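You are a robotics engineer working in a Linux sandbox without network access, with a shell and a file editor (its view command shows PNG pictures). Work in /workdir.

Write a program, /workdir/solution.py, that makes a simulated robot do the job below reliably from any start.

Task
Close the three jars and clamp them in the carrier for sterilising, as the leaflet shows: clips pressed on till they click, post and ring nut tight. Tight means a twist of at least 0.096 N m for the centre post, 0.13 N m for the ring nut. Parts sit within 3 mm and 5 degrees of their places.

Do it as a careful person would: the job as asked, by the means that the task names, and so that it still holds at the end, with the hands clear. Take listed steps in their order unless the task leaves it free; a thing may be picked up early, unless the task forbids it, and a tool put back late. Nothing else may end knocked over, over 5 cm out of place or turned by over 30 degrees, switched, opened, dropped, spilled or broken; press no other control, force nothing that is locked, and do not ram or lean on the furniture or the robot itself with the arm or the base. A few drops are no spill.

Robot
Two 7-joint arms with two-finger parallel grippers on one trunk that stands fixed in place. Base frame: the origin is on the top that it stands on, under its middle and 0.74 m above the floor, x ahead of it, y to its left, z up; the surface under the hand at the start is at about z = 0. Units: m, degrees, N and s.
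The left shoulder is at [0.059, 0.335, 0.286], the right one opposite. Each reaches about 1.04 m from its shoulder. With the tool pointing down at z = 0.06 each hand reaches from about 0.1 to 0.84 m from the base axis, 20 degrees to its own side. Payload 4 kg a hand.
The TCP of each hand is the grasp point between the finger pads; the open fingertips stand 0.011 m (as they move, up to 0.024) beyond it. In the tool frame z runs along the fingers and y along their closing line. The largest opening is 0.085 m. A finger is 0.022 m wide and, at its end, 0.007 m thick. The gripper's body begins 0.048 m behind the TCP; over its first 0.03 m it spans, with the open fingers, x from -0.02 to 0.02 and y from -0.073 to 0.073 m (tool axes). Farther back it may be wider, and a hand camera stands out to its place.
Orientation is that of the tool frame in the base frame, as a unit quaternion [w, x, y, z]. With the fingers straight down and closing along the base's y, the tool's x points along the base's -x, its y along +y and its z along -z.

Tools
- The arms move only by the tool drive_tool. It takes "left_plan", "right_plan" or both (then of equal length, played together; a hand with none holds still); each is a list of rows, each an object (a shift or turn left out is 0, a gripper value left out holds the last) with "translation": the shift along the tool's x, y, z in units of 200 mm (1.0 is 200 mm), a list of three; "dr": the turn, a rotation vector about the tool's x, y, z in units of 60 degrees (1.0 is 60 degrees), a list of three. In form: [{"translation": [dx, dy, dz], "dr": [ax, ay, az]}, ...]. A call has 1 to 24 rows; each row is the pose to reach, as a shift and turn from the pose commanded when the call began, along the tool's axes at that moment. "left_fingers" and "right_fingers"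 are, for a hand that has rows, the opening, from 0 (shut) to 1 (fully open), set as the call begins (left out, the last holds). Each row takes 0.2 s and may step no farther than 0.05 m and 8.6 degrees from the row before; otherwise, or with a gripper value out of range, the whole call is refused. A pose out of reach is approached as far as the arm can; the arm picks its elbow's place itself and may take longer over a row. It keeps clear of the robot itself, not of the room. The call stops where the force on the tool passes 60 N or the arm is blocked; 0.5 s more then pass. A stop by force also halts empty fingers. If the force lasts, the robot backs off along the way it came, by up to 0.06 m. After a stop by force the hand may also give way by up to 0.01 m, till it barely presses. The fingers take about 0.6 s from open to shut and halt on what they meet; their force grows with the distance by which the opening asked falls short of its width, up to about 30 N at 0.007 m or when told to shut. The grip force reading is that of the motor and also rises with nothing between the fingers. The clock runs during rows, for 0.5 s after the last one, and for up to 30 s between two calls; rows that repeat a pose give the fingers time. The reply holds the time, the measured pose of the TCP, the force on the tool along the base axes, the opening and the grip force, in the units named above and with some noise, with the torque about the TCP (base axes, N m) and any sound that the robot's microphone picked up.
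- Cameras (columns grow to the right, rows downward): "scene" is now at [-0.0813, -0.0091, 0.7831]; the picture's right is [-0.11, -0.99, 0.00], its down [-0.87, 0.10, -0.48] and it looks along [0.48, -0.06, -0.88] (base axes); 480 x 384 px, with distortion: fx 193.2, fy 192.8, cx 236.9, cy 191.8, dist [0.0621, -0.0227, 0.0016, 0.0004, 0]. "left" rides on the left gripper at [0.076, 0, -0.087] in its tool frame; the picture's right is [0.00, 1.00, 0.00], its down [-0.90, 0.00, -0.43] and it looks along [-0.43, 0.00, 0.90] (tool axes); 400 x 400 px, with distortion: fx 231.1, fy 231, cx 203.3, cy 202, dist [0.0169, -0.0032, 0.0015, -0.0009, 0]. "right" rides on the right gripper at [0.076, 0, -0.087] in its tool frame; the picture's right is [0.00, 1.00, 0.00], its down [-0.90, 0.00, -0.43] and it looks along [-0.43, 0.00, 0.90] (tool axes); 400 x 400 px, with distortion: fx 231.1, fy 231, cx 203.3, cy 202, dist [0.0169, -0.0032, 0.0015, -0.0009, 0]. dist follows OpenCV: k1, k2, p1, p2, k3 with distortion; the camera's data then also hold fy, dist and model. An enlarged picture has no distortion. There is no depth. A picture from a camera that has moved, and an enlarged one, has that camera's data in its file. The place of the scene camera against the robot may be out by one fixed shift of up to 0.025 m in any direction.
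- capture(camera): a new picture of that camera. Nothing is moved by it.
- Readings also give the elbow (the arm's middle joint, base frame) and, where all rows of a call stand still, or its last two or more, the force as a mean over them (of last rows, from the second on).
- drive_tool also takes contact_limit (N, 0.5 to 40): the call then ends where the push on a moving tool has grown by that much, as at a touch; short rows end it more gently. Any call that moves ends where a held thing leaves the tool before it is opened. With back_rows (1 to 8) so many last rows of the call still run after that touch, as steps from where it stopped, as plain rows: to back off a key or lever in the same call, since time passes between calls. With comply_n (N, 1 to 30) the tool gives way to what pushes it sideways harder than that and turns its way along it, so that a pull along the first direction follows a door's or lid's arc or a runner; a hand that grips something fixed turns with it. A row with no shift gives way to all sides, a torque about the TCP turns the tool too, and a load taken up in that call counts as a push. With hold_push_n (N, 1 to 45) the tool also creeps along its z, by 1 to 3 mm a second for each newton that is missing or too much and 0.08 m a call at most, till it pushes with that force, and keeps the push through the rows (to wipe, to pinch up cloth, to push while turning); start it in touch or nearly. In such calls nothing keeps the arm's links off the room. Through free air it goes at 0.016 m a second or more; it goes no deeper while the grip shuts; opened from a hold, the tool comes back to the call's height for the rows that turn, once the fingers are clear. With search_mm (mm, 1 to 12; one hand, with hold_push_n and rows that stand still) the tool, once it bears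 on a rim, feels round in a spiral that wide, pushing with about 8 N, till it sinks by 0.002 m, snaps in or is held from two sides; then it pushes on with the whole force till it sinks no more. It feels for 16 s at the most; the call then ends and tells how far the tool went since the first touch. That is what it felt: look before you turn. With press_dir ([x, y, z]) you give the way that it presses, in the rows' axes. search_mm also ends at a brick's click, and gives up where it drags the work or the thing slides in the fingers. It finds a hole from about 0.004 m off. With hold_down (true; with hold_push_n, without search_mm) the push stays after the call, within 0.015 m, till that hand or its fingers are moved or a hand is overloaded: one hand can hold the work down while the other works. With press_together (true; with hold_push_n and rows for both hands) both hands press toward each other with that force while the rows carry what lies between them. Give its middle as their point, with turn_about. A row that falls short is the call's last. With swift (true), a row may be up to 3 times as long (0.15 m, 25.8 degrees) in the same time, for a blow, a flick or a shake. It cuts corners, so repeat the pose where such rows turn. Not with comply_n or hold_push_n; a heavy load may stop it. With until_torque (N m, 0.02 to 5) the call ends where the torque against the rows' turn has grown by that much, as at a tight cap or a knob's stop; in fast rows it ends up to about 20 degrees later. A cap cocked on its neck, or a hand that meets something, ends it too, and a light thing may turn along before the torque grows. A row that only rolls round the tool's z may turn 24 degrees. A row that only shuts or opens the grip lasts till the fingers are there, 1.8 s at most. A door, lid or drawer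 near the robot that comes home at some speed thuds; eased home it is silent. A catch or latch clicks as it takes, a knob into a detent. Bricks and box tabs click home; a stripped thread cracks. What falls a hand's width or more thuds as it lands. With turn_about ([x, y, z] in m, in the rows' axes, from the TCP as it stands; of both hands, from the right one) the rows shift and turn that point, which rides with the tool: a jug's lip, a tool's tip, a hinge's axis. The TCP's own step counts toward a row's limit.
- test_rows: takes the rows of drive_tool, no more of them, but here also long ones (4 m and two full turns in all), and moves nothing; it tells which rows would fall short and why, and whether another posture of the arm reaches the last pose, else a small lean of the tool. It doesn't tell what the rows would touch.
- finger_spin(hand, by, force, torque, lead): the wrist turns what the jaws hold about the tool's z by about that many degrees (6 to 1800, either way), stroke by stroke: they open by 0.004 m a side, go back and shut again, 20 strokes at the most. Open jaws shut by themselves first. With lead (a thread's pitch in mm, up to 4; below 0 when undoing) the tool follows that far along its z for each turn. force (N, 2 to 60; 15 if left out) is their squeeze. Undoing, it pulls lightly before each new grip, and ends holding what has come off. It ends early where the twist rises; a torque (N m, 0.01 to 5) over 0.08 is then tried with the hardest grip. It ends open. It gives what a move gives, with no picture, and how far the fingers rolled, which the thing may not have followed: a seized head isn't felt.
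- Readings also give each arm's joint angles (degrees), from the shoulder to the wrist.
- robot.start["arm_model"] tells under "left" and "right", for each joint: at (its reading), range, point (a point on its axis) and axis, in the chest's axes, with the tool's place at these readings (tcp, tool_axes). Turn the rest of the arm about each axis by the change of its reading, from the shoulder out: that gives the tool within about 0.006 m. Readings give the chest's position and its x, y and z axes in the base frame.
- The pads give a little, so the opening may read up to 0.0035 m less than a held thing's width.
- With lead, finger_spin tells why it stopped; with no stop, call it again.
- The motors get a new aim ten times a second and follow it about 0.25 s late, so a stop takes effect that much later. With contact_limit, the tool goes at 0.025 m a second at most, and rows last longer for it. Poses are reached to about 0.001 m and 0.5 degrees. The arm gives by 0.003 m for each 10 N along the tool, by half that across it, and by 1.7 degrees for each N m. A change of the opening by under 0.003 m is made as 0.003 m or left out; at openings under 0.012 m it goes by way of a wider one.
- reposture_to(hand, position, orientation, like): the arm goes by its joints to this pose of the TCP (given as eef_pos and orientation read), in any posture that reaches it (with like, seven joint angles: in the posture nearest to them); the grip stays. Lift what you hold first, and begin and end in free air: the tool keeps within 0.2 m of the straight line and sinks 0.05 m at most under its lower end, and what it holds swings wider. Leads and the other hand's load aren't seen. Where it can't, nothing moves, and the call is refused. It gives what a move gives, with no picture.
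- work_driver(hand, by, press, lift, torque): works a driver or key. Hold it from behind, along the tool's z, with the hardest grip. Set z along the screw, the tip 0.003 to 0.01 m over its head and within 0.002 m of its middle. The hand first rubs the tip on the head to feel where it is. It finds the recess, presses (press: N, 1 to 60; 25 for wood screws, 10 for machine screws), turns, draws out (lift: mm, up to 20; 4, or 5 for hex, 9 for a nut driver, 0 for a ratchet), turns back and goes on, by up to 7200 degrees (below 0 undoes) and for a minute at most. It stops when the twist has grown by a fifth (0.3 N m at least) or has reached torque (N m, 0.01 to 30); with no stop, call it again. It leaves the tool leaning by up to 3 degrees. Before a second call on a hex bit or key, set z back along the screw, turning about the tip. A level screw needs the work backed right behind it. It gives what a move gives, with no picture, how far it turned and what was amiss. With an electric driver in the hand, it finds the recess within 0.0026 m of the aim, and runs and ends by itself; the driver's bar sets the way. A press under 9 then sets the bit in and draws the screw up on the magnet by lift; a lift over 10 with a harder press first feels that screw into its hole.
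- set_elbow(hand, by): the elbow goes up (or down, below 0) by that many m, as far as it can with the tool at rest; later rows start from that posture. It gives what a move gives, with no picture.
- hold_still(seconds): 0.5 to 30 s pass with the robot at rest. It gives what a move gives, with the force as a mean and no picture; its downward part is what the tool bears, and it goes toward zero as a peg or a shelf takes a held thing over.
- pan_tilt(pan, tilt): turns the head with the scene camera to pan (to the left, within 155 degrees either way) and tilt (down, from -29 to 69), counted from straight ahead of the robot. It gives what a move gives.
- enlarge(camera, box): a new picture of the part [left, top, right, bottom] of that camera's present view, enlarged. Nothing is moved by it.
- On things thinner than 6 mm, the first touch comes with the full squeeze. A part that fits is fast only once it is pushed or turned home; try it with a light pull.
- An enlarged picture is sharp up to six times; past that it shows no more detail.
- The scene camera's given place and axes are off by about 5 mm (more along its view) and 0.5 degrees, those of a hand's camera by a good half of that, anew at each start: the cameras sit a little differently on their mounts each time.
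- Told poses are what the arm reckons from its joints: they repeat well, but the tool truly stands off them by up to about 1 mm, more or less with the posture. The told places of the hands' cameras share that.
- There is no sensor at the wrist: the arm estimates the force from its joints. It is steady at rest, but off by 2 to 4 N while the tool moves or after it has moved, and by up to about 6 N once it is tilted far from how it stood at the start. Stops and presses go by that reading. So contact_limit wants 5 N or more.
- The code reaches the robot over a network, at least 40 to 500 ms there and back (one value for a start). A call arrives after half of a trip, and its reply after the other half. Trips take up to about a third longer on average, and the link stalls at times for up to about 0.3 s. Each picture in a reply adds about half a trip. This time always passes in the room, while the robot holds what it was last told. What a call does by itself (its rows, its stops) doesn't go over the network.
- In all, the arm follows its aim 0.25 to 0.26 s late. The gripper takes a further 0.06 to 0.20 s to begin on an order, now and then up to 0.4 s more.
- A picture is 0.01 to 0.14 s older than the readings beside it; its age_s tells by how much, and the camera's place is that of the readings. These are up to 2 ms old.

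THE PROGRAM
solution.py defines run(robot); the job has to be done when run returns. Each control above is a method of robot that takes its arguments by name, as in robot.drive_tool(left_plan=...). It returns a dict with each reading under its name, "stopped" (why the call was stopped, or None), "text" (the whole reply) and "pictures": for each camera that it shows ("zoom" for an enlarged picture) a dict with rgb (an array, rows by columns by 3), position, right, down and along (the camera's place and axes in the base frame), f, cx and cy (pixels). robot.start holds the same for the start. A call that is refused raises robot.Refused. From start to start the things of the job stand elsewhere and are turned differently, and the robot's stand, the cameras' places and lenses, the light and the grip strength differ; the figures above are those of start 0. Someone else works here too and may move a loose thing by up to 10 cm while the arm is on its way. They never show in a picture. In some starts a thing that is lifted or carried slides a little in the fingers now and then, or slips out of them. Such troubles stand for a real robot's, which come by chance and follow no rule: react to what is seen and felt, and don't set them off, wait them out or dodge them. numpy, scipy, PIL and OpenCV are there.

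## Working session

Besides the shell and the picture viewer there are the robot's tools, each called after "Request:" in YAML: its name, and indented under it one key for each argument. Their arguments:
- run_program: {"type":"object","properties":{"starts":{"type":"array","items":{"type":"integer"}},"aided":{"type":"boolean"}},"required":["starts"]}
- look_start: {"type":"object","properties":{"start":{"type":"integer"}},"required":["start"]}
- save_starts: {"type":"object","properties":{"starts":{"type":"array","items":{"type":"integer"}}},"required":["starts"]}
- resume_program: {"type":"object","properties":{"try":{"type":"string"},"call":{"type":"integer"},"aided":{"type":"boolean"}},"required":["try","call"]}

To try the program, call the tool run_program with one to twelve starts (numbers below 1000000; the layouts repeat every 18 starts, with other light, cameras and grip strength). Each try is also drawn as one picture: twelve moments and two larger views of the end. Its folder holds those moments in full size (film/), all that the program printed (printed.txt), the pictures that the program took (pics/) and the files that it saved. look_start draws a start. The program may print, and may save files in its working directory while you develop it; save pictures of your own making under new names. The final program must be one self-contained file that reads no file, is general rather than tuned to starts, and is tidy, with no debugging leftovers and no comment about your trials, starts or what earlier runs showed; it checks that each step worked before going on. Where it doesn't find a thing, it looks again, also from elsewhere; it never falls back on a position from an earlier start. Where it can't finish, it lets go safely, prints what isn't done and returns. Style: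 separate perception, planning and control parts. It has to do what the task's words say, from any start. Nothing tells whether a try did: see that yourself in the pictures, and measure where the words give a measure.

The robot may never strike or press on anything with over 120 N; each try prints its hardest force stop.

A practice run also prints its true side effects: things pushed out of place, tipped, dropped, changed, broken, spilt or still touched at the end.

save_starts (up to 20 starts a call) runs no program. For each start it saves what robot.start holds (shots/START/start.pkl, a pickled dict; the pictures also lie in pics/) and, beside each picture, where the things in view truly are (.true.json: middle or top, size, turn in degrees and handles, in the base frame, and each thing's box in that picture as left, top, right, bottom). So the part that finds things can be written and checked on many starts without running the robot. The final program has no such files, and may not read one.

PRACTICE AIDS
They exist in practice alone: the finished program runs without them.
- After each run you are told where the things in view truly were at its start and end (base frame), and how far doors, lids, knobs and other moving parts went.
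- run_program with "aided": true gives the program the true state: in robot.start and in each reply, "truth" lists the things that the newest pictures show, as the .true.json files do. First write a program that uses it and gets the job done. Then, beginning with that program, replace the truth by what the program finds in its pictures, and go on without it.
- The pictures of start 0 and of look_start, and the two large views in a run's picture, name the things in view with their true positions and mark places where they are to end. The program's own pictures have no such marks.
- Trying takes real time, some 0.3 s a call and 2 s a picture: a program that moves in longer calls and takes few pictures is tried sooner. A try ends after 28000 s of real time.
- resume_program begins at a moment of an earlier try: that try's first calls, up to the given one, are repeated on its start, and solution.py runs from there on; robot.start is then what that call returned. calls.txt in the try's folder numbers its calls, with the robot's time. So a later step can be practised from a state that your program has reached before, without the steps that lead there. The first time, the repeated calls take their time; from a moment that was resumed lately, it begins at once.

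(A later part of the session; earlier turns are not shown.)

```bash
cd /workdir && cat src/46_grips.py src/48_moves.py; cat dev/dbg.py dev/all.py
```

```text
# ======================================================================================
# Planning: grips
# ======================================================================================

DOWN = np.diag([-1.0, 1, -1, 1])
BACK_OFF = 0.045


def backed_off(tool, distance=BACK_OFF):
    return tool @ shift(0, 0, -distance)


def lifted(pose, height):
    return shift(0, 0, height) @ pose


def pitch(tools):
    return angle_between(tools[..., :3, 2], -Z)


class Grip:
    """A way to hold a kind of part: the tool's pose in the part's frame, and the width between the pads.

    seats tells whether the part can be fitted to its place with this grip. approach is the tool's pose before
    the fingers close; where it differs, they turn the part in line as they do.
    """

    def __init__(self, fingertips, width, seats, cost):
        self.pose = self.approach = backed_off(fingertips, fingertip(width))
        self.width, self.opening, self.seats, self.cost = width, min(width + 12 * MM, FULL_OPENING), seats, cost

    def askew(self, axis, angle):
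        twin = copy.copy(self)
        twin.approach = self.pose @ turned_about(np.eye(4), (fingertip(self.width) - 6 * MM) * Z, axis, angle)
        twin.opening, twin.cost = self.opening + 0.35 * MM * angle, self.cost + 5 * angle
        return twin

    def fits_round(self, kind):
        """Whether the open hand comes in without touching the part."""
        way = np.array([inverse(backed_off(self.approach, back)) for back in (0, 0.01, 0.02)])
        return nearest(empty_hand(self.opening).solids, carry(way, kind.surface)).min() > 2 * MM


def grip_family(width, tips, turns=range(0, 360, 15), axes=np.eye(4), seats=False, cost=0):
    """Grips from above some axes, closing along their y and turned about their z.

    Each tip gives the tool's lean towards x and the x and z of the fingertips; lengths are in millimetres.
    """
    return [Grip(axes @ turn(Z, angle) @ shift(x * MM, 0, z * MM) @ turn(Y, lean) @ DOWN, width * MM, seats, cost)
            for angle in turns for lean, x, z in tips]


def both_ways(*tips):
    return [(side * lean, side * x, z) for lean, x, z in tips for side in ((1, -1) if lean else (1,))]


def leg_pinches():
    """Grips on one leg of a clip, from its edge or its tip; they get it out of a corner."""
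    tips = [(lean, *(11 * heading(lean)[:2] - (22.5, 5.5))) for lean in range(0, 91, 15)]
    tips += [(-15, -9, -2.7), (-30, -6, 0)]
    return [grip for leg, side, flip in itertools.product((1, -1), repeat=3) for grip in grip_family(
        3.6, [(flip * lean, flip * x, z) for lean, x, z in tips], (90 - 90 * flip,),
        frame(leg * 32.2 * MM * X, -side * X, side * Y), cost=150)]


ALONG_X, ALONG_Y = (90, 270), (0, 180)
TAB_TIPS = [(0, 44.5, -4), (-15, 45.1, -1.2), (-25, 45.5, 0.6), (-29, 45.5, 1.4), (-35, 45.5, 2.5)]
GRIPS = {
    POST: grip_family(18, [(0, 0, 70)], seats=True)
    + grip_family(18, [(35, 1, 66), (45, 0, 66), (55, -1, 66), (90, -7, 55)]),
    JAR: grip_family(62, [(0, 0, 58)], seats=True) + grip_family(62, both_ways((15, 0, 59)), seats=True, cost=40)
    + grip_family(55, [(40, 0, 20), (47, -3, 22), (55, -5, 26)])
    + grip_family(55, both_ways((70, -8, 30), (90, -8, 36), (110, -8, 40), (135, -5, 36))),
    SEAL: grip_family(10, TAB_TIPS, (0,), seats=True)
    + grip_family(10, [(-lean, -x, z) for lean, x, z in TAB_TIPS], (180,), seats=True, cost=60)
    + grip_family(10, [(0, 44.5, 0.7), (-15, 44, 3.5)], (0,), seats=True, cost=400)
    + grip_family(10, [(0, -44.5, 0.7), (15, -44, 3.5)], (180,), seats=True, cost=460),
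    LID: grip_family(61.4, [(0, 0, 2.5)], seats=True)
    + grip_family(61.4, both_ways((15, -3, 5), (25, -4, 6.7), (35, -5, 8.5), (45, -5.5, 10)), seats=True, cost=60),
    CLIP: grip_family(18, [(0, 0, 28.8)], ALONG_X, seats=True)
    + grip_family(68, both_ways((35, 3.5, 12), (45, 2.3, 12), (55, 0.8, 13), (70, -1.7, 16), (90, -5.5, 15),
                                (110, -1.7, 16)), ALONG_X)
    + grip_family(18, both_ways((35, 3.5, 32.3), (45, 2.3, 34.8), (90, -5.5, 40.5)), ALONG_X, cost=40)
    + grip_family(14, both_ways((0, 0, 20), (15, 0, 21), (30, 0, 22), (45, 0, 22)), ALONG_Y)
    + [grip for side in (1, -1) for grip in grip_family(
        14, both_ways((0, 0, -5.5), (15, 0, -2.7), (28, 0, -0.4)), ALONG_Y, shift(0, 0, 33 * MM) @ turn(X, side * 90))]
    + leg_pinches(),
    HOLDER: grip_family(28, both_ways((0, 0, 5.5), (15, 0, 8.2)), seats=True),
    NUT: grip_family(6.4, [(0, 0, 19)], ALONG_Y, seats=True) + grip_family(6.4, both_ways((25, 0, 32)), ALONG_Y)
    + grip_family(27.8, both_ways((75, -3, 7.5), (90, -6, 7), (105, -4, 6)), range(0, 360, 10)),
}
SEAL_PRESSES = [grip_family(52, [(0, 0, 2.5)], (side * 45, side * 225)) for side in (1, -1)]
SAFE_LEANS = {NUT: (0, 12, 22), JAR: (0, 10)}


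@functools.cache
def skew_grips(kind):
    """Grips that come in askew on the thin places of a kind, for where there is no room for any other."""
    grips = [grip.askew(turn(Y, way)[:3, 0], angle) for grip in GRIPS[kind] if grip.width < 15 * MM
             for angle in (18, 33) for way in range(0, 360, 45)]
    return [grip for grip in grips if grip.fits_round(kind)]


# ======================================================================================
# Planning: the assembly and the moves that build it
# ======================================================================================

ANY_YAW = range(0, 360, 15)
MAX_PITCH, MAX_SLOPE = 60, 32
GRIP_ROOM = 2.5 * MM


class Seat:
    """The place of one part: an offset from its base, and the yaws it may have, in the carrier's axes.

    rise is the height above that place at which the part comes clear of it. Lengths are given in millimetres.
    """

    def __init__(self, kind, carrier, base, offset, rise, yaws=ANY_YAW):
        self.kind, self.carrier, self.base, self.yaws = kind, carrier, base, yaws
        self.offset, self.rise, self.part = np.array(offset) * MM, rise * MM, None

    def support(self):
        return self.base.part if self.base else self.carrier

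    def poses(self):
        origin = frame(self.support().pose[:3, 3], self.carrier.pose[:3, 1], Z) @ shift(self.offset)
        return np.array([origin @ turn(Z, yaw) for yaw in self.yaws])

    def nearest_pose(self, pose):
        """The pose on the seat that is turned most like a given one."""
        if self.yaws is ANY_YAW:
            return frame(self.poses()[0, :3, 3], pose[:3, 1], Z)
        return min(self.poses(), key=lambda goal: gap(pose, goal)[1])


def assembly(carrier):
    """The seats, in the order of the leaflet."""
    post = Seat(POST, carrier, None, (0, 0, 14.3), 14.7)
    jars = [Seat(JAR, carrier, None, ring[:3, 3] / MM + 8.7 * Z, 14) for ring in RING_PLACES]
    holder = Seat(HOLDER, carrier, post, (0, 0, 98.5), 25.8, (0, 120, 240))
    return [post, *jars,
            *(Seat(SEAL, carrier, jar, (0, 0, 70.5), 9.5, [bearing(jar.offset)]) for jar in jars),
            *(Seat(LID, carrier, jar, (0, 0, 73), 7) for jar in jars),
            *(Seat(CLIP, carrier, jar, (0, 0, 63), 25, (30, 210)) for jar in jars),
            holder, Seat(NUT, carrier, holder, (0, 0, 16.2), 10.6)]


def way_in(kind, goal):
    """The poses through which a part comes to its seat, to be let go in the last of them.

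    A seal fits too closely to go on level. With its far side tipped up, its inner edge by the tab is
    hooked against the jar's neck; that leaves all the play to the far side, which is then rolled down.
    Last, it draws the jar back to the middle of its ring.
    """
    if kind is not SEAL:
        return [goal]
    inner_edge = shift(SEAL.solids[0].bore * X)
    steps = (3.5, 13.5, 12), (3.5, 4, 12), (-2.3, 3.2, 12), (-2.3, 1.3, 0), (0.3, 1.3, 0)
    return [goal @ inner_edge @ shift(outward * MM, 0, height * MM) @ turn(Y, lean) @ inverse(inner_edge)
            for outward, height, lean in steps]


def way_down(goal, grip, seat=None):
    """The tool's poses as it sets a part down, on its seat or on the board, and draws back."""
    tools = (way_in(seat.kind, goal) if seat else [goal]) @ grip
    return [lifted(goal @ grip, seat.rise + 0.016 if seat else 0.02), *tools, backed_off(tools[-1])]


def resting_on(kind, attitude, spot):
    """The pose in which a kind, turned as given, has its middle over a spot and touches that spot's level."""
    pose = shift(spot) @ attitude @ shift(-kind.middle)
    return lifted(pose, spot[2] - carry(pose, kind.hull)[:, 2].min())


def come_to_rest(kind, pose):
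    """The pose that a part takes on the board once it is let go: that of the nearest of its rests."""
    up = max((pose[:3, :3] @ (rest * (side, side, 1)) for rest in kind.rests for side in (1, -1)), key=lambda up: up[2])
    attitude = turn(np.cross(up, Z), angle_between(up, Z)) @ shift(-pose[:3, 3]) @ pose
    return resting_on(kind, attitude, np.r_[carry(pose, kind.middle)[:2], BOARD_TOP])


def with_up(up):
    """Attitudes, turned all ways, in which a direction of a part points up."""
    return [turn(Z, yaw) @ inverse(frame(np.zeros(3), np.cross(up, Z + 0.1 * X), up)) for yaw in range(0, 360, 30)]


def spun_level(part):
    """A part's pose, where it is round spun about its axis till its y is level."""
    if part.kind.period or not 3 < part.tilt() < 177:
        return part.pose
    return frame(part.pose[:3, 3], np.cross(Z, part.pose[:3, 2]), part.pose[:3, 2])


class Move:
    """An arm comes along a way, takes a part with a grip and sets it down at one of the goals, maybe on a seat."""

    def __init__(self, arm, part, grip, way, goals, cost, seat):
        self.arm, self.part, self.grip, self.way = arm, part, grip, way
        self.goals, self.cost, self.seat = goals, cost, seat


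class Planner:
    """Finds the next move that brings a part nearer to its seat. It rates no more than PATIENCE poses for each way."""

    PATIENCE = 2500
    SPOTS = np.r_[grid(ticks(-0.125, 0.125, 0.05), (-0.27, -0.23, -0.19, -0.15, 0.15, 0.19, 0.23), (BOARD_TOP,)),
                  grid((-0.115,), (-0.1, -0.05, 0, 0.05, 0.1), (BOARD_TOP,))]

    def __init__(self, space):
        self.space, self.failed, self.rated, self.patience = space, [], {}, self.PATIENCE

    def shun(self, move):
        """Makes moves dear that take or leave a part much as this one did."""
        self.failed += [(move.arm, move.way[2]), (move.arm, move.goals[0] @ move.grip.pose)]

    def failures(self, arm, tools):
        return sum((norm(tools[:, :3, 3] - tool[:3, 3]) < 0.03) & (turns_between(tools, tool) < 25)
                   for other, tool in self.failed if other is arm)

    def usable(self, arm, tools):
        """Whether the hand points far enough down, closes nearly level and is within reach."""
        level = np.abs(tools[:, 2, 1]) < np.sin(np.radians(MAX_SLOPE))
        return (pitch(tools) < MAX_PITCH) & level & arm.kinematics.within_reach(tools)

    def grip_room(self, part, grip, tool):
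        """The least clearance of the hand as it closes, lifts and comes in."""
        room = self.space.hand_room(np.array([tool, lifted(tool, 0.02)]), empty_hand(grip.width), [part]).min()
        if room < GRIP_ROOM:
            return room
        way = np.array([backed_off(tool, back) for back in (0, 0.015, 0.03, BACK_OFF)])
        return min(room, self.space.hand_room(way, empty_hand(grip.opening), [part]).min())

    def rate(self, arm, part, grip, tool):
        """The hand's clearance with a grip at a pose, and the arm's stances for it."""
        key = arm, part, grip.width, *np.round(tool[:3].ravel(), 4)
        if key not in self.rated:
            room = self.grip_room(part, grip, tool)
            self.rated[key] = room, arm.router.stances(tool) if room > GRIP_ROOM else (np.zeros((0, 7)), np.zeros(0))
            self.patience -= 1
        return self.rated[key]

    def holds(self, arm, part, grips, tools, costs, posture):
        """Ways to hold a part with the tool in some poses, each with its grip: (cost, index, posture).

        They are rated in batches, the likelier ones first, and each batch is given with its best first.
        """
        def rated(indices):
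            for index in itertools.takewhile(lambda _: self.patience > 0, indices):
                room, stances = self.rate(arm, part, grips[index], tools[index])
                effort, taken = easiest(stances, posture)
                if np.isfinite(effort):
                    yield costs[index] + 15000 * max(0, 0.009 - room) + 0.7 * effort, index, taken

        costs = costs + 0.5 * pitch(tools) + 300 * np.abs(tools[:, 2, 1]) + 200 * self.failures(arm, tools)
        order = np.argsort(costs + 0.3 * turns_between(tools, arm.kinematics.forward(posture[None])[0][0]))
        self.patience -= 0.5
        holds = rated(order[self.usable(arm, tools)[order]])
        while batch := sorted(itertools.islice(holds, 14), key=lambda hold: hold[0]):
            yield from batch

    def picks(self, arm, part, grips):
        """The grips with which an arm can take a part: (cost, grip, posture)."""
        part.pose = spun_level(part)
        tools = part.pose @ np.reshape([grip.approach for grip in grips], (-1, 4, 4))
        costs = np.array([grip.cost for grip in grips])
        for cost, index, posture in self.holds(arm, part, grips, tools, costs, arm.posture):
            yield cost, grips[index], posture

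    def places(self, arm, part, grip, goals, posture, seat):
        """The goals at which a part so held can be set down: (cost, index)."""
        costs = 3 * angle_between(goals[:, :3, 2], Z) + 1500 * np.maximum(0, -self.space.aside(arm, goals[:, :3, 3]))
        for cost, index, _ in self.holds(arm, part, [grip] * len(goals), goals @ grip.pose, costs, posture):
            if arm.router.can_follow(way_down(goals[index], grip.pose, seat)):
                yield cost, index

    def way_to(self, part, grip):
        """The tool's poses as it comes from above the clutter, takes a part and lifts it."""
        tool = part.pose @ grip.approach
        height = self.space.clutter() + 5 * MM - empty_hand(grip.opening).lowest(backed_off(tool)[None])[0]
        return [lifted(backed_off(tool), max(height, 0)), backed_off(tool), tool, lifted(tool, 0.03)]

    def can_take(self, arm, part, grip, way):
        """Whether the arm can go all the way, and the part has room to turn in line with the fingers."""
        turned = carry(way[2] @ inverse(grip.pose), part.kind.outline)
        room = nearest(self.space.ground + self.space.booth + MAST, turned).min()
        return room > -3 * MM and arm.router.can_follow(way)

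    def moves(self, arm, part, grips, goals, seat=None, leads_on=lambda index: True):
        """Moves that bring a part to a goal, on a seat or else to one from which it can be taken further."""
        for cost, grip, posture in self.picks(arm, part, grips):
            way = self.way_to(part, grip)
            if self.can_take(arm, part, grip, way):
                places = (place for place in self.places(arm, part, grip, goals, posture, seat) if leads_on(place[1]))
                for extra, first in itertools.islice(places, 1):
                    others = (goals[index] for _, index in itertools.islice(places, 3))
                    yield Move(arm, part, grip, way, itertools.chain([goals[first]], others), cost + extra, seat)

    def spots(self, arm, part):
        """A few free places on the board, well apart, where an arm works at ease."""
        spots = carry(self.space.board, self.SPOTS)
        room = nearest(self.space.solids([part]), spots + 0.01 * Z)
        room = np.minimum(room, self.space.furniture_room(spots) - 0.04) - part.kind.radius
        free = (room > 0.012) & (norm((spots - arm.kinematics.shoulder)[:, :2]) > 0.3)
        order = np.argsort(norm(self.SPOTS - (0.01, 0.2 * arm.sign, 0)) - 6 * np.minimum(room, 0.04))
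        chosen = []
        for spot in spots[order[free[order]]]:
            if all(norm(spot - other) > 0.07 for other in chosen):
                chosen.append(spot)
        return chosen[:5]

    def seating(self, arm, part, seat):
        return self.moves(arm, part, [grip for grip in GRIPS[part.kind] if grip.seats], seat.poses(), seat)

    def relocation(self, arm, part, seat, grips, attitudes, next_ways):
        """Moves to a spot on the board, in one of some attitudes, from which one of some ways leads on."""
        @functools.cache
        def leads_on(index):
            pose, part.pose = part.pose, come_to_rest(part.kind, goals[index])
            found = any(any(way(self.space.arms_for(part.middle(), arm)[0], part, seat)) for way in next_ways)
            part.pose = pose
            return found

        goals = [resting_on(part.kind, attitude, spot) for spot in self.spots(arm, part) for attitude in attitudes]
        return self.moves(arm, part, grips, np.reshape(goals, (-1, 4, 4)), leads_on=leads_on)

    def standing_up(self, arm, part, seat):
        """Moves that leave a part standing, or leaning so little that it comes to stand."""
        attitudes = [turn(Z, yaw) @ turn(heading(way), lean) for lean in SAFE_LEANS.get(part.kind, (0,))
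                     for way in range(0, 360, 30 if lean else 360) for yaw in range(0, 360, 30)]
        return self.relocation(arm, part, seat, GRIPS[part.kind], attitudes, [self.seating])

    def laying_aside(self, arm, part, seat, grips=None, further=()):
        """Moves that leave a part lying flat, or else as it lies now, but so that it can be seated or stood up next."""
        flat = [attitude for rest in part.kind.rests[1:2] if abs(rest[2]) < 0.5
                for side in (1, -1) for attitude in with_up(rest * (side, side, 1))]
        for attitudes in (flat, with_up(part.pose[2, :3])):
            yield from self.relocation(arm, part, seat, GRIPS[part.kind] if grips is None else grips, attitudes,
                                       further or [self.seating, self.standing_up])

    def fetching(self, arm, part, seat):
        """Moves that only get a part into the open, where it can be turned as needed."""
        return self.laying_aside(arm, part, seat, further=[self.laying_aside])

    def digging_out(self, arm, part, seat):
        return self.laying_aside(arm, part, seat, skew_grips(part.kind), [self.standing_up, self.laying_aside])

    def next_move(self, seat):
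        """The simplest move for any of the loose parts that belong on a seat; one on the carrier goes first."""
        self.rated.clear()
        parts = self.space.loose(seat.kind)
        parts = [part for part in parts if norm((part.middle() - seat.carrier.middle())[:2]) < CARRIER.radius] or parts
        stages = (self.seating,), (self.standing_up, self.laying_aside, self.fetching), (self.digging_out,)
        for choice, way in (pair for ways in stages for pair in itertools.product((0, 1), ways)):
            moves = []
            for part in parts:
                self.patience = self.PATIENCE
                moves += itertools.islice(way(self.space.arms_for(part.middle())[choice], part, seat), 3)
            if moves:
                move, self.patience = min(moves, key=lambda move: move.cost), self.PATIENCE
                move.goals = list(move.goals)
                return move
        raise Unreachable(f"no {seat.kind.name} can be reached")


import sys, resource, pickle, time, json, os, base64, traceback, glob
from PIL import Image, ImageDraw
np.set_printoptions(precision=1,suppress=True,linewidth=200)
KINDS={k.name:k for k in (BOARD,STICKS,CARRIER,POST,JAR,SEAL,LID,CLIP,HOLDER,NUT)}
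class D:
    t0=time.time(); setbacks=0; n=0; t=0.0; truth=[]; lines=[]; fits=[]; job=None; pics=0; things={}
def log(*a,loud=False):
    s=f'[{D.n}|{D.t:.0f}s] '+' '.join(str(x) for x in a)
    with open('log.txt','a') as f: f.write(s+'\n')
    if loud: print(s)
def pp(pose):
    return '(%.1f,%.1f,%.1f|y%.1f t%.1f)'%(*(pose[:3,3]*1e3),bearing(pose[:3,0]),angle_between(pose[:3,2],Z))
def true_near(kind,point):
    c=[t for t in D.truth if t['name'].split()[-1]==kind.name or (kind is CARRIER and 'base' in t['name'])]
    if not c: return ''
    t=min(c,key=lambda t:norm(np.array(t['centre'])-point))
    return 'TRUE(%.0f,%.0f,%.0f|y%.0f t%.0f z%.0f-%.0f)'%(*(np.array(t['centre'])*1e3),t.get('yaw',0),t.get('tilt',0),*(np.array(t['foot_top_z'])*1e3))
_call=Link.call
def call(self,name,**k):
    D.n+=1; self.before=self.readings
    try: r=_call(self,name,**k)
    except Setback as e: log('!! REFUSED',str(e)[:140],loud=True); raise
    D.t=r.get('time_s',D.t)
    if name in('drive_tool','reposture_to'):
        with open('moves.pkl','ab') as f: pickle.dump((D.n,name,k,{a:b for a,b in self.before.items() if 'joint' in a or 'eef' in a or 'orient' in a},{a:b for a,b in r.items() if 'joint' in a or 'eef' in a or 'orient' in a or a=='stopped'}),f)
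    if D.t>globals().get('SIM_LIMIT',3200) or time.time()-D.t0>60*globals().get('REAL_LIMIT',110): raise Enough('out of time')
    if r.get('truth'): D.truth=r['truth']
    D.camera=k.get('camera')
    extra=[l for l in r['text'].split('\n') if l and not l.startswith(('left_','right_','chest','head','time_s')) and 'joints allow' not in l]
    side='left' if 'left_plan' in k else 'right' if 'right_plan' in k else k.get('hand')
    if side:
        opts={a.replace(side+'_',''):round(b,3) for a,b in k.items() if not a.endswith('plan') and a not in('position','orientation','like','hand')}
        log('    .',name[:5],side[0],len(k.get(side+'_plan',())),opts or '',np.array(r[side+'_eef_pos'])*1e3,'F',r[side+'_wrist_force'],'Mz',r[side+'_moment'][2],'o',r[side+'_opening'],'g',r[side+'_gripper_force'],[e[:110] for e in extra] or '')
        if r.get('stopped') and not({'contact_limit','until_torque','torque','search_mm'}&set(k)): log('!!',name,r['stopped'][:100],loud=True); log('   posture',r[side+'_joint angles'])
    return r
Link.call=call
_pinit=Picture.__init__
def pinit(self,data,camera,tool=np.eye(4),hand=()):
    _pinit(self,data,camera,tool,hand); self.n=D.n
    os.makedirs('p',exist_ok=True)
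    pickle.dump(dict(data={k:(np.asarray(v) if k=='rgb' else v) for k,v in data.items()},side=D.camera,tool=tool,mount=camera.mount,error=camera.error,cast=camera.cast,hand=[(s.half,s.pose) for s in hand],truth=D.truth),open(f'p/{D.n}.pkl','wb'))
Picture.__init__=pinit
def overlay(fit,tag,k=2):
    ims=[]
    for t in fit.traces:
        miss,w=t.match(fit.pose,0.0004)
        im=(255*(t.picture.rgb/255)**(1/1.3)).astype(np.uint8); im=cv2.resize(im,None,fx=k,fy=k,interpolation=cv2.INTER_CUBIC)
        for p,ww in zip(t.pixels,w):
            cv2.circle(im,tuple(int(round(v*16)) for v in (p+0.5)*k-0.5),int(16*1.0),(0,255,255) if ww>0.35 else (255,0,255),-1,cv2.LINE_AA,4)
        ims.append(im[:800,:800])
    if ims:
        os.makedirs('o',exist_ok=True); h=min(i.shape[0] for i in ims)
        Image.fromarray(np.concatenate([i[:h] for i in ims],1)).save(f'o/{D.n:04d}_{tag}.jpg',quality=88)
def state(job):
    parts=job.crew.space.parts
    return dict(n=D.n,board=job.crew.space.board,parts=[(p.kind.name,p.pose,p.held,p.lost,p.fitted) for p in parts],
        seats=[parts.index(s.part) if s.part in parts else None for s in job.seats],model=job.link.robot.start['arm_model'],
        arms=[dict(aim=a.aim,error=a.camera.error,mount=a.camera.mount,cast=a.camera.cast,rest=a.rest_posture,resting=a.resting,opening=a.load.opening,hold=a.load.hold,part=parts.index(a.load.part) if a.load.part else None) for a in job.crew.arms])
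_fit=Lookout.fit
def fit(self,part,pictures,ties,guess=None,**o):
    f=_fit(self,part,pictures,ties,guess,**o); tag=('held_' if part.held else '')+part.kind.name
    log('  fit',tag,'%.2f/%d c%.2f'%(f.score,f.support,clarity(f)),pp(f.pose),'d',(carry(f.pose,part.kind.middle)-carry(f.guess,part.kind.middle))*1e3,'%.1f'%gap(f.pose,f.guess)[1],true_near(part.kind,part.middle()))
    overlay(f,tag+str(len(glob.glob(f'o/{D.n:04d}_*')))); pickle.dump(dict(kind=part.kind.name,guess=f.guess,pose=f.pose,ties=ties,pics=[p.n for p in pictures],held=part.held,parts=[(p.kind.name,p.pose,p.held,p.lost,p.fitted) for p in self.space.parts if p is not part]),open(f'p/fit{D.n}_{tag}.pkl','wb'))
    return f
Lookout.fit=fit
_identify=best_fit
def best_fit(kind,point,pictures,*a,**k):
    f=_identify(kind,point,pictures,*a,**k); ok=clarity(f)
    log('  identify',kind.name,'%.2f'%f.score,'c%.2f'%ok,pp(f.pose),'mid',carry(f.pose,kind.middle)*1e3,true_near(kind,point),[p.n for p in pictures]); overlay(f,'id_'+kind.name,1)
    return f
def traced(cls,name,say,loud=False):
    inner=getattr(cls,name)
    def outer(self,*a,**k):
        c=time.process_time()
        try: r=inner(self,*a,**k)
        except Setback as e:
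            log(name,'SETBACK',e); raise
        log(name,say(self,r,*a),'cpu %.1f'%(time.process_time()-c),loud=loud); return r
    setattr(cls,name,outer)
def say_move(m): return f'{m.arm.side} {m.part.kind.name} {pp(m.part.pose)} w{m.grip.width*1e3:.0f}/{gap(m.grip.pose,m.grip.approach)[1]:.0f} pitch {pitch(m.part.pose@m.grip.approach):.0f}->{pitch(m.goals[0]@m.grip.pose):.0f} {"SEAT" if m.seat else "DOWN"} {pp(m.goals[0])} cost {m.cost:.0f}'
traced(Planner,'next_move',lambda s,r,*a:say_move(r))
traced(Lookout,'calibrate',lambda s,r,arm:f'{arm.side} {arm.camera.error[:3,3]*1e3} {turn_vector(np.eye(4),arm.camera.error).round(2).tolist()} carrier {pp(s.carrier.pose)}')
traced(Lookout,'survey',lambda s,r:f'board {pp(s.space.board)} missing {[k.name for k in STOCK if s.missing(k)]}',loud=True)
traced(Handler,'lower',lambda s,r,*a:'%.1f mm above'%(r*1e3))
traced(Handler,'press',lambda s,r,*a:'%.1f mm above'%(r*1e3))
traced(Handler,'pick',lambda s,r,*a:'')
traced(Lookout,'follow_leads',lambda s,r,scan,places:f'{len(places)} places missing {[k.name for k in STOCK if s.missing(k)]}')
traced(Lookout,'inspect',lambda s,r,kind,place:f'{kind.name} {place*1e3} missing {s.missing(kind)}')
traced(Lookout,'find_carrier',lambda s,r,*a:pp(s.carrier.pose))
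_tighten=Fitter.tighten
def tighten(stroke,thread):
    L=[]
    def s2(left): L.append(stroke(left)); return L[-1]
    r=_tighten(s2,thread); log('strokes',' '.join('%.0f%s'%(a,'!'*b) for a,b in L)); log('tighten %.0f'%r[0],' '.join('%.0f%s'%(a,'!'*b) for a,b in L if b),r[1],loud=True); return r
Fitter.tighten=staticmethod(tighten)
_seat=Lookout.check_seat
def check_seat(self,part): log('check_seat'); return _seat(self,part)
Lookout.check_seat=check_seat
_let=Handler.let_go
def let_go(arm,opening):
    part=arm.load.part; _let(arm,opening)
    if part and part.kind in(POST,LID,CLIP,NUT) and part.pose[2,3]>0.02: D.job.lookout.fit(part,[arm.shoot(part.middle(),part.kind.radius+0.01)],leeway(4,6))
Handler.let_go=staticmethod(let_go)
_jinit=Job.__init__
def jinit(self,robot): _jinit(self,robot); D.job=self
Job.__init__=jinit
traced(Handler,'line_up',lambda s,r,*a:pp(r))
def say_hold(s,r,arm,*a):
    l=arm.load; return 'hold %s seen %s'%(pp(l.hold),pp(l.seen))
traced(Lookout,'measure_hold',say_hold)
_follow=Lookout.follow_hold
def follow(self,arm):
    l=arm.load; _follow(self,arm)
    if arm.load is not l: log('SLID',l.part.kind.name,(carry(arm.load.hold,l.part.kind.middle)-carry(l.hold,l.part.kind.middle))*1e3,turn_vector(l.hold,arm.load.hold),loud=True)
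Lookout.follow_hold=follow
traced(Arm,'view',lambda s,r,*a:s.side)
class Enough(Exception): pass
_clear=Handler.clear_hand
def clear(self,arm):
    if not sys.exc_info()[0]: return _clear(self,arm)
    D.setbacks+=1; log('CLEAR HAND',traceback.format_exc().strip().split('\n')[-1][:130])
    if D.setbacks>globals().get('LIMIT',9): raise Enough()
    return _clear(self,arm)
Handler.clear_hand=clear
_fill=Job.fill
def fill(self,seat):
    r=_fill(self,seat); self.link.call('hold_still',seconds=0.5)
    pickle.dump(state(self),open(f'state{D.n}.pkl','wb')); log('DONE',seat.kind.name,seat.part and pp(seat.part.pose),seat.part and true_near(seat.kind,seat.part.middle())); return r
Job.fill=fill
def restore(robot,blob,fresh=False):
    S=pickle.loads(base64.b64decode(blob)); D.n=3 if fresh else S['n']+3
    start=robot.start; start['arm_model']=S['model']; start.setdefault('pictures',{})
    for side in('left','right'): start['pictures'][side]=robot.capture(camera=side)['pictures'][side]
    r=robot.hold_still(seconds=0.5); start.update({k:v for k,v in r.items() if k!='pictures'})
    global find_board
    find_board=lambda link:S['board']
    job=Job(robot); space=job.crew.space; space.parts=[]
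    for name,pose,*flags in S['parts']:
        p=job.lookout.carrier if name=='carrier' else Part(KINDS[name],pose)
        p.pose=pose; p.held,p.lost,p.fitted=flags; space.parts.append(p)
    for seat,i in zip(job.seats,S['seats']): seat.part=None if i is None else space.parts[i]
    for a,s in zip(job.crew.arms,S['arms']):
        a.aim,a.camera.error,a.camera.mount,a.resting=s['aim'],s['error'],s['mount'],s['resting']
        a.camera.cast,a.rest_posture=s['cast'],s['rest']
        if fresh: a.aim,a.resting,a.rest_posture=a.tool,False,a.posture; continue
        a.load=Load(s['opening'],None if s['part'] is None else space.parts[s['part']],s['hold'])
    return job
def checkpoint(job):
    job.link.call('hold_still',seconds=0.5); pickle.dump(state(job),open(f'state{D.n}.pkl','wb')); log('CHECKPOINT')
def begin(robot):
    if 'BLOB' in globals(): return restore(robot,BLOB)
    job=Job(robot); job.lookout.survey(); checkpoint(job); return job
def run(robot):
    t0=time.time()
    try:
        job=begin(robot)
        for seat in job.seats:
            if not seat.part: job.fill(seat)
        job.wind_up()
    except Exception: log(traceback.format_exc()[-500:],loud=True)
    log('END real %.0f min cpu %.0f min rss %.0f MB'%((time.time()-t0)/60,time.process_time()/60,resource.getrusage(resource.RUSAGE_SELF).ru_maxrss/1024),loud=True)
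```

```bash
cd /workdir && cat src/42_space.py
```

```text
# ======================================================================================
# Planning: free space and routes
# ======================================================================================

FULL_OPENING = 0.085
SIDE_WALL = -0.388


def fingertip(opening):
    """How far the fingertips stand beyond the TCP; they swing forward as they close."""
    link = 57.15 * MM
    sine = opening / (2 * link) - 0.094
    return 11 * MM + link * (np.sqrt(1 - sine ** 2) - 0.759)


def hand_solids(opening):
    """The gripper with its camera and wrist, in the tool frame."""
    half, tip = opening / 2 / MM, fingertip(opening) / MM
    solids = [block(*extents) for extents in (
        ((-25, 25), (-40, 40), (-48, -75)), ((-39, 39), (-42, 42), (-72, -300)), ((-60, 0), (-20, 20), (-80, -140)),
        ((50, 102), (-26, 26), (-76, -135)), ((0, 88), (-47, 47), (-130, -200)))]
    for side in (1, -1):
        solids += [block((-width, width), (side * inner, side * outer), zs) for width, inner, outer, zs in (
            (11, half, half + 7.5, (tip, tip - 38)), (8, half, half + 14, (tip - 4, tip - 34)),
            (15, half + 1, half + 34, (tip - 31, tip - 48)), (20, half + 2, max(half + 34, 60), (tip - 44, -60)),
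            (20, 0, max(half + 34, 69), (-48, -105)))]
        knuckle, root = np.array([[0, side * (half + 7.5), tip - 44.5], [0, side * 13.2, -77.5]]) * MM
        solids.append(block((-19.5, 19.5), (-6, 6), (-5, 57), frame(knuckle, Y, root - knuckle)))
    return solids


def towel_solid(board):
    return Box((-0.305, 0), (-0.415, -0.45), (0.42, 0.75), board)


def booth_solids(board):
    """The furniture round the work board, whose frame lies on the table under the board's middle."""
    leaflet = board @ shift(0.155, 0, 0) @ turn(Y, 36)
    return [Box((-0.21, 0.45), (SIDE_WALL, -0.42), (0, 1.0), board),
            Box((-0.16, 0.45), (SIDE_WALL + 0.012, -0.42), (0.58, 1.0), board),  # room for the elbow's housing
            Box((-0.21, -0.16), (-0.372, -0.425), (0, 1.0), board),  # the wall's front post
            Box((-0.64, 0), (-0.405, -0.455), (0.705, 0.765), board),  # towel rail
            Box((-0.64, -0.58), (-0.41, -0.45), (0.71, 1.5), board),  # its stay
            Box((0.35, 0.45), (-0.44, 0.65), (0, 1.0), board),  # back wall
            Box((0.29, 0.45), (0.53, 0.66), (0, 1.0), board),  # its left post
            Box((0.29, 0.45), (-0.36, -0.44), (0, 1.0), board),  # its right post
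            Box((-0.30, 0.45), (-0.46, 0.65), (0.96, 1.1), board),  # roof
            Box((0, 0.2), (-0.39, 0.075), (0, 0.34), leaflet),
            Box((0.01, 0.26), (0.37, 0.62), (0, 0.08), board)]  # cloth


MAST = [Box((-0.15, 0.07), (-0.055, 0.055), (0, 0.06)), Box((-0.2, 0.04), (-0.04, 0.04), (0, 0.9)),
        Box((-0.28, -0.02), (-0.12, 0.12), (0.72, 1.0))]


class Load:
    """What a hand is like as it moves: its opening, and the part in it with its pose in the tool frame.

    origin is where the part was taken from; seen is the hold as the hand's camera makes it out, and with what clarity.
    """

    def __init__(self, opening, part=None, hold=None, origin=None):
        self.opening, self.part, self.hold, self.origin = opening, part, hold, origin
        self.seen, self.clarity = hold, 0.0
        self.solids = hand_solids(opening)
        self.corners = np.concatenate([solid.corners() for solid in self.solids])
        self.cargo = carry(hold, part.kind.outline) if part else np.zeros((0, 3))

    def slid(self, seen):
        """The load after its part has slid to where it is now seen."""
        load = Load(self.opening, self.part, seen @ inverse(self.seen) @ self.hold, self.origin)
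        load.seen, load.clarity = seen, self.clarity
        return load

    def lowest(self, tools):
        """The height of the lowest point of hand and cargo at each of a stack of tool poses."""
        return (tools[:, 2, :3] @ np.r_[self.corners, self.cargo].T).min(1) + tools[:, 2, 3]


@functools.cache
def empty_hand(opening):
    return Load(opening)


def softened(room):
    """The clearance from something that is better avoided, but need not be: it gets tight, but never blocked."""
    return np.where(room < 0.01, 0.005 + 0.005 * np.exp(np.minimum(room - 0.01, 0) / 0.02), room)


class Workspace:
    """Everything that an arm has to keep clear of.

    Balls cover the arm: a link's lies a share of the way from one joint to another, the hand's at an x, y and z.
    """

    LINK_BALLS = [*((1, 3, share, 0.058) for share in (0.25, 0.45, 0.65, 0.85)), (1, 3, 1.0, 0.072),
                  *((3, 5, share, 0.052) for share in (0.25, 0.5, 0.75)), (3, 5, 1.0, 0.06),
                  (5, 6, 0.5, 0.047), (5, 6, 1.0, 0.044)]
    HAND_BALLS = [(0, 0, -0.1, 0.055), (0, 0, -0.02, 0.055), (0, 0.04, -0.06, 0.04), (0, -0.04, -0.06, 0.04),
                  (0.08, 0, -0.11, 0.055)]
    UPPER_ARM, SWAY = np.array([share for start, _, share, _ in LINK_BALLS if start == 1]), 0.012

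    def __init__(self, arms, board):
        self.arms, self.parts = arms, []
        self.columns = [Cylinder(radius, heights, pose=shift(arm.kinematics.shoulder))
                        for arm in arms for radius, heights in ((49, (-300, -70)), (66, (-70, 55)))]
        self.furnish(board)

    def furnish(self, board):
        self.board, self.towel, self.booth = board, towel_solid(board), booth_solids(board)
        self.ground = [Box((-1.2, 1.2), (-1.4, 1.4), (-1, 0)), Box(*BOARD.extents, board)]

    def in_booth(self, points):
        """Whether points lie ahead of the trunk and on this side of the wall."""
        return (points[..., 0] > 0.09) & (carry(inverse(self.board), points)[..., 1] > SIDE_WALL)

    def aside(self, arm, points):
        """How far points lie from the middle of the board towards an arm's own side."""
        return arm.sign * carry(inverse(self.board), points)[..., 1]

    def arms_for(self, point, busy=None):
        """Both arms, the handier for a point first; near the middle that is the one at work."""
        return sorted(self.arms,
                      key=lambda arm: 0.24 * (arm is not busy if busy else arm.resting) - self.aside(arm, point))

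    def settled(self, kind, pose):
        """A measured pose, made level and set on the ground where it is nearly so."""
        middle, axis = carry(pose, kind.middle), max(pose[:3, :3].T, key=lambda axis: abs(axis[2]))
        axis = axis * np.sign(axis[2])
        if 0.01 < angle_between(axis, Z) < 2 and (kind.period or abs(pose[2, 2]) > 0.9):
            pose = turned_about(pose, middle, np.cross(axis, Z), angle_between(axis, Z))
        height = nearest(self.ground, carry(pose, kind.surface)).min()
        if kind is SEAL and height > STICK_HEIGHT / 2:
            height -= STICK_HEIGHT
        return shift(0, 0, -height) @ pose if abs(height) < 3 * MM else pose

    def solids(self, without=()):
        return [solid for part in self.standing(without) for solid in part.placed(part.kind.solids)]

    def landing(self, kind, pose):
        """Where a part would land that fell straight down from a pose."""
        solids = self.ground + self.solids()
        while (room := nearest(solids, carry(pose, kind.outline)).min()) > 1 * MM:
            pose = shift(0, 0, -room) @ pose
        return pose

    def booth_room(self, points, radii=0.0):
        return np.minimum(nearest(self.booth, points) - radii, softened(self.towel.distance(points) - radii))

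    def furniture_room(self, points):
        return np.minimum(self.booth_room(points), nearest(MAST, points))

    def balls(self, arm, postures):
        """The tool's poses, and spheres that cover the arm's links and then its hand."""
        tool, points, _ = arm.kinematics.forward(postures)
        links = [points[:, a] + share * (points[:, b] - points[:, a]) for a, b, share, _ in self.LINK_BALLS]
        hand = np.array(self.HAND_BALLS)
        centres = np.concatenate([np.stack(links, 1), carry(tool, hand[:, :3])], 1)
        return tool, centres, np.r_[[ball[3] for ball in self.LINK_BALLS], hand[:, 3]]

    def link_room(self, centres, radii, sway):
        """The clearance of an arm's links from the booth and the parts. The elbow's place is unsure by some sway."""
        count, upper = len(self.LINK_BALLS), len(self.UPPER_ARM)
        solids = self.ground + [part.bounds() for part in self.standing()]
        return np.min([(nearest(solids, centres[:, :count]) - radii[:count]).min(1),
                       self.booth_room(centres[:, :count], radii[:count]).min(1),
                       (nearest(self.booth, centres[:, :upper]) - radii[:upper] - sway * self.UPPER_ARM).min(1)], 0)

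    def body_room(self, arm, centres, radii):
        """The clearance of an arm from the robot itself.

        A resting arm sets out only after the other has gone to rest, so that is where it has to expect it.
        """
        count, other = len(self.LINK_BALLS), next(other for other in self.arms if other is not arm)
        others = self.balls(other, (other.rest_posture if arm.resting else other.posture)[None])[1][0]
        apart = norm(centres[:, :, None] - others) - radii - radii[:, None] - 0.02
        own = norm(centres[:, count:, None] - centres[:, None, :4]) - radii[:4] - radii[count:, None]
        return np.min([apart.min((1, 2)), own.min((1, 2)), (nearest(MAST, centres[:, :count]) - radii[:count]).min(1),
                       (nearest(self.columns, centres[:, 7:]) - radii[7:]).min(1)], 0)

    def arm_room(self, arm, postures):
        _, centres, radii = self.balls(arm, postures)
        return np.minimum(self.link_room(centres, radii, self.SWAY), self.body_room(arm, centres, radii))

    def clutter(self):
        """The height to which loose parts may reach. They can be anywhere, so the hands cross the table above it."""
        fitted = [part.kind for part in self.parts if part.fitted or part.held]
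        return BOARD_TOP + max([kind.extents[2, 1] for kind in STOCK if fitted.count(kind) < STOCK[kind]], default=0)

    def standing(self, without=()):
        return [part for part in self.parts if not (part.held or part.lost or part in without)]

    def loose(self, *kinds):
        return [part for part in self.standing() if part.kind in kinds and not part.fitted]

    def hand_room(self, tools, load, without=()):
        """The clearance of the hand alone at each of a stack of tool poses; the ground and what is fitted need less."""
        corners = carry(tools, load.corners)
        room = np.minimum(self.furniture_room(corners) - 2 * MM, nearest(self.ground, corners) + 2 * MM).min(1)
        for part in self.standing(without):
            kind, local = part.kind, inverse(tools) @ part.pose
            near = np.flatnonzero(nearest(load.solids, carry(local, kind.middle)) < kind.radius + 0.03)
            for points in (kind.outline, kind.surface):
                if len(near):
                    distance = nearest(load.solids, carry(local[near], points)).min(1)
                    room[near] = np.minimum(room[near], distance + 1.5 * MM * part.fitted)
                    near = near[(distance > 0) & (distance < 0.01 + 0.12 * kind.radius)]
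        return np.minimum(room, 0.03)

    def cargo_room(self, tools, load):
        if not load.part:
            return np.full(len(tools), np.inf)
        points = carry(tools, load.cargo)
        return np.minimum(nearest(self.ground + self.solids(), points), self.furniture_room(points)).min(1)

    def rooms(self, arm, postures, load, floor=-1.0, sway=SWAY):
        """Two rows of clearances for an arm with its load: from the things around, and from the robot itself."""
        tools, centres, radii = self.balls(arm, postures)
        around = np.min([self.link_room(centres, radii, sway), self.hand_room(tools, load),
                         self.cargo_room(tools, load), softened(load.lowest(tools) - floor)], 0)
        return np.array([around, self.body_room(arm, centres, radii)])


def keeps_margin(room, margin):
    """Whether a way keeps a margin. It may begin or end with less, if it gets no worse than there."""
    if room.min() >= margin:
        return True
    tight = np.flatnonzero(room < margin)
    lead = tight[tight == np.arange(len(tight))]
    tail = tight[tight == len(room) - len(tight) + np.arange(len(tight))]
    return len(np.union1d(lead, tail)) == len(tight) and all(
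        room[run].min() > min(room[end], room[-1]) - 2 * MM for run, end in ((lead, 0), (tail, -1)) if len(run))


def keeps_clear(rooms, margin):
    return all(keeps_margin(room, margin) for room in rooms)


def easiest(stances, start):
    """The least cost of getting from a posture into one of some stances, and that stance."""
    postures, costs = stances
    costs = costs + np.abs(postures - start).max(1)
    return (costs.min(), postures[costs.argmin()]) if len(costs) else (np.inf, None)


class Router:
    """Finds ways for one arm. A route is a list of ("rows", poses) and ("joints", posture)."""

    MARGIN = 0.012
    SWING_MARGIN = 0.018
    WEIGHTS = np.array([1, 1, 0.8, 0.8, 0.4, 0.4, 0.1])
    SLACK, JOINT_STEP = 7, 9
    PATIENCE, LONG_PATIENCE = 150, 4000
    LIFTS = np.array([0, 0.03, 0.06, 0.1, 0.14, 0.2])

    def __init__(self, arm, space):
        self.arm, self.space, self.kinematics = arm, space, arm.kinematics
        self.random, self.refused = np.random.default_rng(0), []

    def able_for(self, postures, legs):
        """The cost of starting the short straight legs of a job from each posture; infinite if it fails."""
        if not len(postures):
            return np.zeros(0)
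        trace, able = self.kinematics.follow(postures, polyline([legs[0], *legs], step=0.03))
        room = self.space.arm_room(self.arm, trace.reshape(-1, 7)).reshape(trace.shape[:2]).min(1)
        slack = self.kinematics.slack(trace).min(1)
        cost = 3 * np.maximum(0, 25 - slack) + 3000 * np.maximum(0, 0.035 - room) + 100 * (postures[:, 5] < -10)
        return np.where(able & (slack > self.SLACK) & (room > 0.005), cost, np.inf)

    def can_follow(self, legs):
        return np.isfinite(self.able_for(self.kinematics.postures(legs[0]), legs)).any()

    def stances(self, pose):
        """A few postures that reach a pose with some room to spare, and what each of them costs."""
        postures = self.kinematics.postures(pose, swivel_step=18)
        if not len(postures):
            return postures, np.zeros(0)
        slack, room = self.kinematics.slack(postures), self.space.arm_room(self.arm, postures)
        costs = 3 * np.maximum(0, 25 - slack) + 3000 * np.maximum(0, 0.035 - room) + 100 * (postures[:, 5] < -10)
        good = (slack > self.SLACK + 1) & (room > 0.006)
        return postures[good], costs[good]

    @staticmethod
    def raised(pose, height):
        return shift(0, 0, max(0, height - pose[2, 3])) @ pose

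    def straight(self, start, path, load):
        """The posture in which a path of poses ends, or None if it is not free."""
        trace, able = self.kinematics.follow(start[None], path)
        trace = np.r_[start[None], trace[0]]
        slack = self.kinematics.slack(trace)
        if not able[0] or slack.min() < min(self.SLACK, slack[0] - 0.5):
            return None
        share = np.array([0, 1 / 3, 2 / 3])[:, None]
        fine = np.r_[(trace[:-1, None] + share * np.diff(trace, axis=0)[:, None]).reshape(-1, 7), trace[-1:]]
        return trace[-1] if keeps_clear(self.space.rooms(self.arm, fine, load), self.MARGIN) else None

    def trace(self, path):
        """The postures of the arm on a path, from the present one on."""
        start = self.arm.posture[None]
        return np.r_[start, self.kinematics.follow(start, path)[0][0]]

    def paced(self, path):
        """A path with further rows wherever a joint could not keep up, for then the elbow would stray."""
        counts = np.ceil(np.abs(np.diff(self.trace(path), axis=0)).max(1) / self.JOINT_STEP)
        return np.concatenate([line(a, b, rows=count) for a, b, count in zip([self.arm.aim, *path], path, counts)])

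    def sure_rows(self, path):
        """How many rows of a path the arm may take at once.

        Near things they are few where it is wayward: by a joint's stop, or with a straight shoulder or wrist.
        """
        trace = self.trace(path)
        room = self.space.arm_room(self.arm, trace)
        if room.min() < min(3 * MM, room[0] - 3 * MM):
            return 0
        wayward = np.abs(trace[:, [1, 5]]).min() < 18 or self.kinematics.slack(trace).min() < 18
        return 5 if room.min() < 0.05 and wayward else 24

    def by_rows(self, legs, load):
        here, goal = self.arm.aim, legs[0]
        lowest = min(here[2, 3], goal[2, 3])
        if norm(here[:2, 3] - goal[:2, 3]) > 0.05:
            across = line(here, goal)
            lowest = max(lowest, self.space.clutter() + self.MARGIN + (across[:, 2, 3] - load.lowest(across)).max())
        options = []
        for extra, height in itertools.product((0, -1, 1), lowest + self.LIFTS):
            top, over = self.raised(here, height), self.raised(goal, height)
            rise = line(here, top) if height > here[2, 3] else []
            fall = line(over, goal) if height > goal[2, 3] else []
            options.append(np.array([*rise, *line(top, over, extra_turns=extra), *fall]))
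        for path in sorted(options, key=lambda path: len(path) + 100 * path[:, 2, 3].max()):
            end = self.straight(self.arm.posture, path, load) if len(path) < 70 else None
            if end is not None and self.able_for(end[None], legs)[0] < 110:
                return [("rows", path)]
        return None

    def swing_rooms(self, a, b, load):
        """Postures on the way of a joint move, and the clearances in each."""
        postures = np.linspace(a, b, int(np.abs(b - a).max() / 3) + 2)
        rooms = self.space.rooms(self.arm, postures, load, self.space.clutter(), sway=0)
        for posture in self.refused:
            rooms[1, np.abs(postures - posture).max(1) < 10] = 0
        return postures, rooms

    def swing_is_free(self, a, b, load):
        return keeps_clear(self.swing_rooms(a, b, load)[1], self.SWING_MARGIN)

    def swings(self, start, goals, load, patience):
        """Postures that lead from start to one of some goals by free joint moves (two random trees that meet)."""
        for goal in goals:
            if self.swing_is_free(start, goal, load):
                return [goal]
        trees = [[[start]], [[goal] for goal in goals]]
        for attempt, goal in zip(range(patience), itertools.cycle(goals)):
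            aim = start + self.random.uniform() * (goal - start) + self.random.normal(0, min(30 + attempt, 80), 7)
            aim = np.clip(aim, self.kinematics.low + 10, self.kinematics.high - 10)
            ends = []
            for tree in trees[::1 if attempt % 2 else -1]:
                way = min(tree, key=lambda way: norm((way[-1] - aim) * self.WEIGHTS))
                reached = self.free_stretch(way[-1], aim, load)
                if reached is None:
                    break
                tree.append(way + [reached])
                ends.append(aim := reached)
            if len(ends) == 2 and np.allclose(*ends):
                return self.shortened(trees[0][-1] + trees[1][-1][-2::-1], load)
        return None

    def free_stretch(self, a, b, load):
        """The farthest posture on the way from a to b that a free joint move reaches, if it is worth the move."""
        postures, rooms = self.swing_rooms(a, b, load)
        tight = np.flatnonzero((rooms < np.minimum(rooms[:, :1] - 0.5 * MM, self.SWING_MARGIN)).any(0))
        good = np.flatnonzero(rooms.min(0)[:tight[0] if len(tight) else None] > self.SWING_MARGIN + 2 * MM)
        return postures[good[-1]] if len(good) and good[-1] > 2 else None

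    def shortened(self, postures, load):
        for _ in range(8 * len(postures)):
            first, last = np.sort(self.random.uniform(0, len(postures) - 1, 2))
            i, j = int(first), int(last)
            a = postures[i] + (first - i) * (postures[i + 1] - postures[i])
            b = postures[j] + (last - j) * (postures[j + 1] - postures[j])
            if j - i > 1 and self.swing_rooms(a, b, load)[1].min() > self.SWING_MARGIN:
                postures = postures[:i + 1] + [a, b] + postures[j + 1:]
        kept = [0]
        while kept[-1] < len(postures) - 1:
            kept.append(next((j for j in range(len(postures) - 1, kept[-1] + 1, -1)
                              if self.swing_is_free(postures[kept[-1]], postures[j], load)), kept[-1] + 1))
        return [postures[index] for index in kept[1:]]

    def into_posture(self, posture, load):
        swings = self.swings(self.arm.posture, [posture], load, self.LONG_PATIENCE)
        return swings and [("joints", between) for between in swings]

    def by_joints(self, legs, load, patience=PATIENCE):
        start, route = self.arm.posture, []
        for height in (height for height in (0.25, 0.2, 0.15, 0.1) if height > self.arm.aim[2, 3] + 0.015):
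            path = line(self.arm.aim, self.raised(self.arm.aim, height))
            end = self.straight(start, path, load)
            if end is not None and self.space.rooms(self.arm, end[None], load).min() > self.SWING_MARGIN:
                start, route = end, [("rows", path)]
                break
        for lift in (0.25, 0.0):
            above = self.raised(legs[0], lift)
            descent = line(above, legs[0])
            postures = self.kinematics.postures(above)
            cost = self.able_for(postures, [above, *legs]) + np.abs(postures - start).max(1)
            goals = [postures[index] for index in np.argsort(cost)[:4]
                     if np.isfinite(cost[index]) and self.straight(postures[index], descent, load) is not None]
            if swings := self.swings(start, goals, load, patience):
                return route + [("joints", posture) for posture in swings] + [("rows", descent)]
        return None

    def route(self, legs, load, patience):
        """A way to the first of some poses, arriving in a posture that can go on through the others."""
        return self.by_rows(legs, load) or self.by_joints(legs, load, patience)
```

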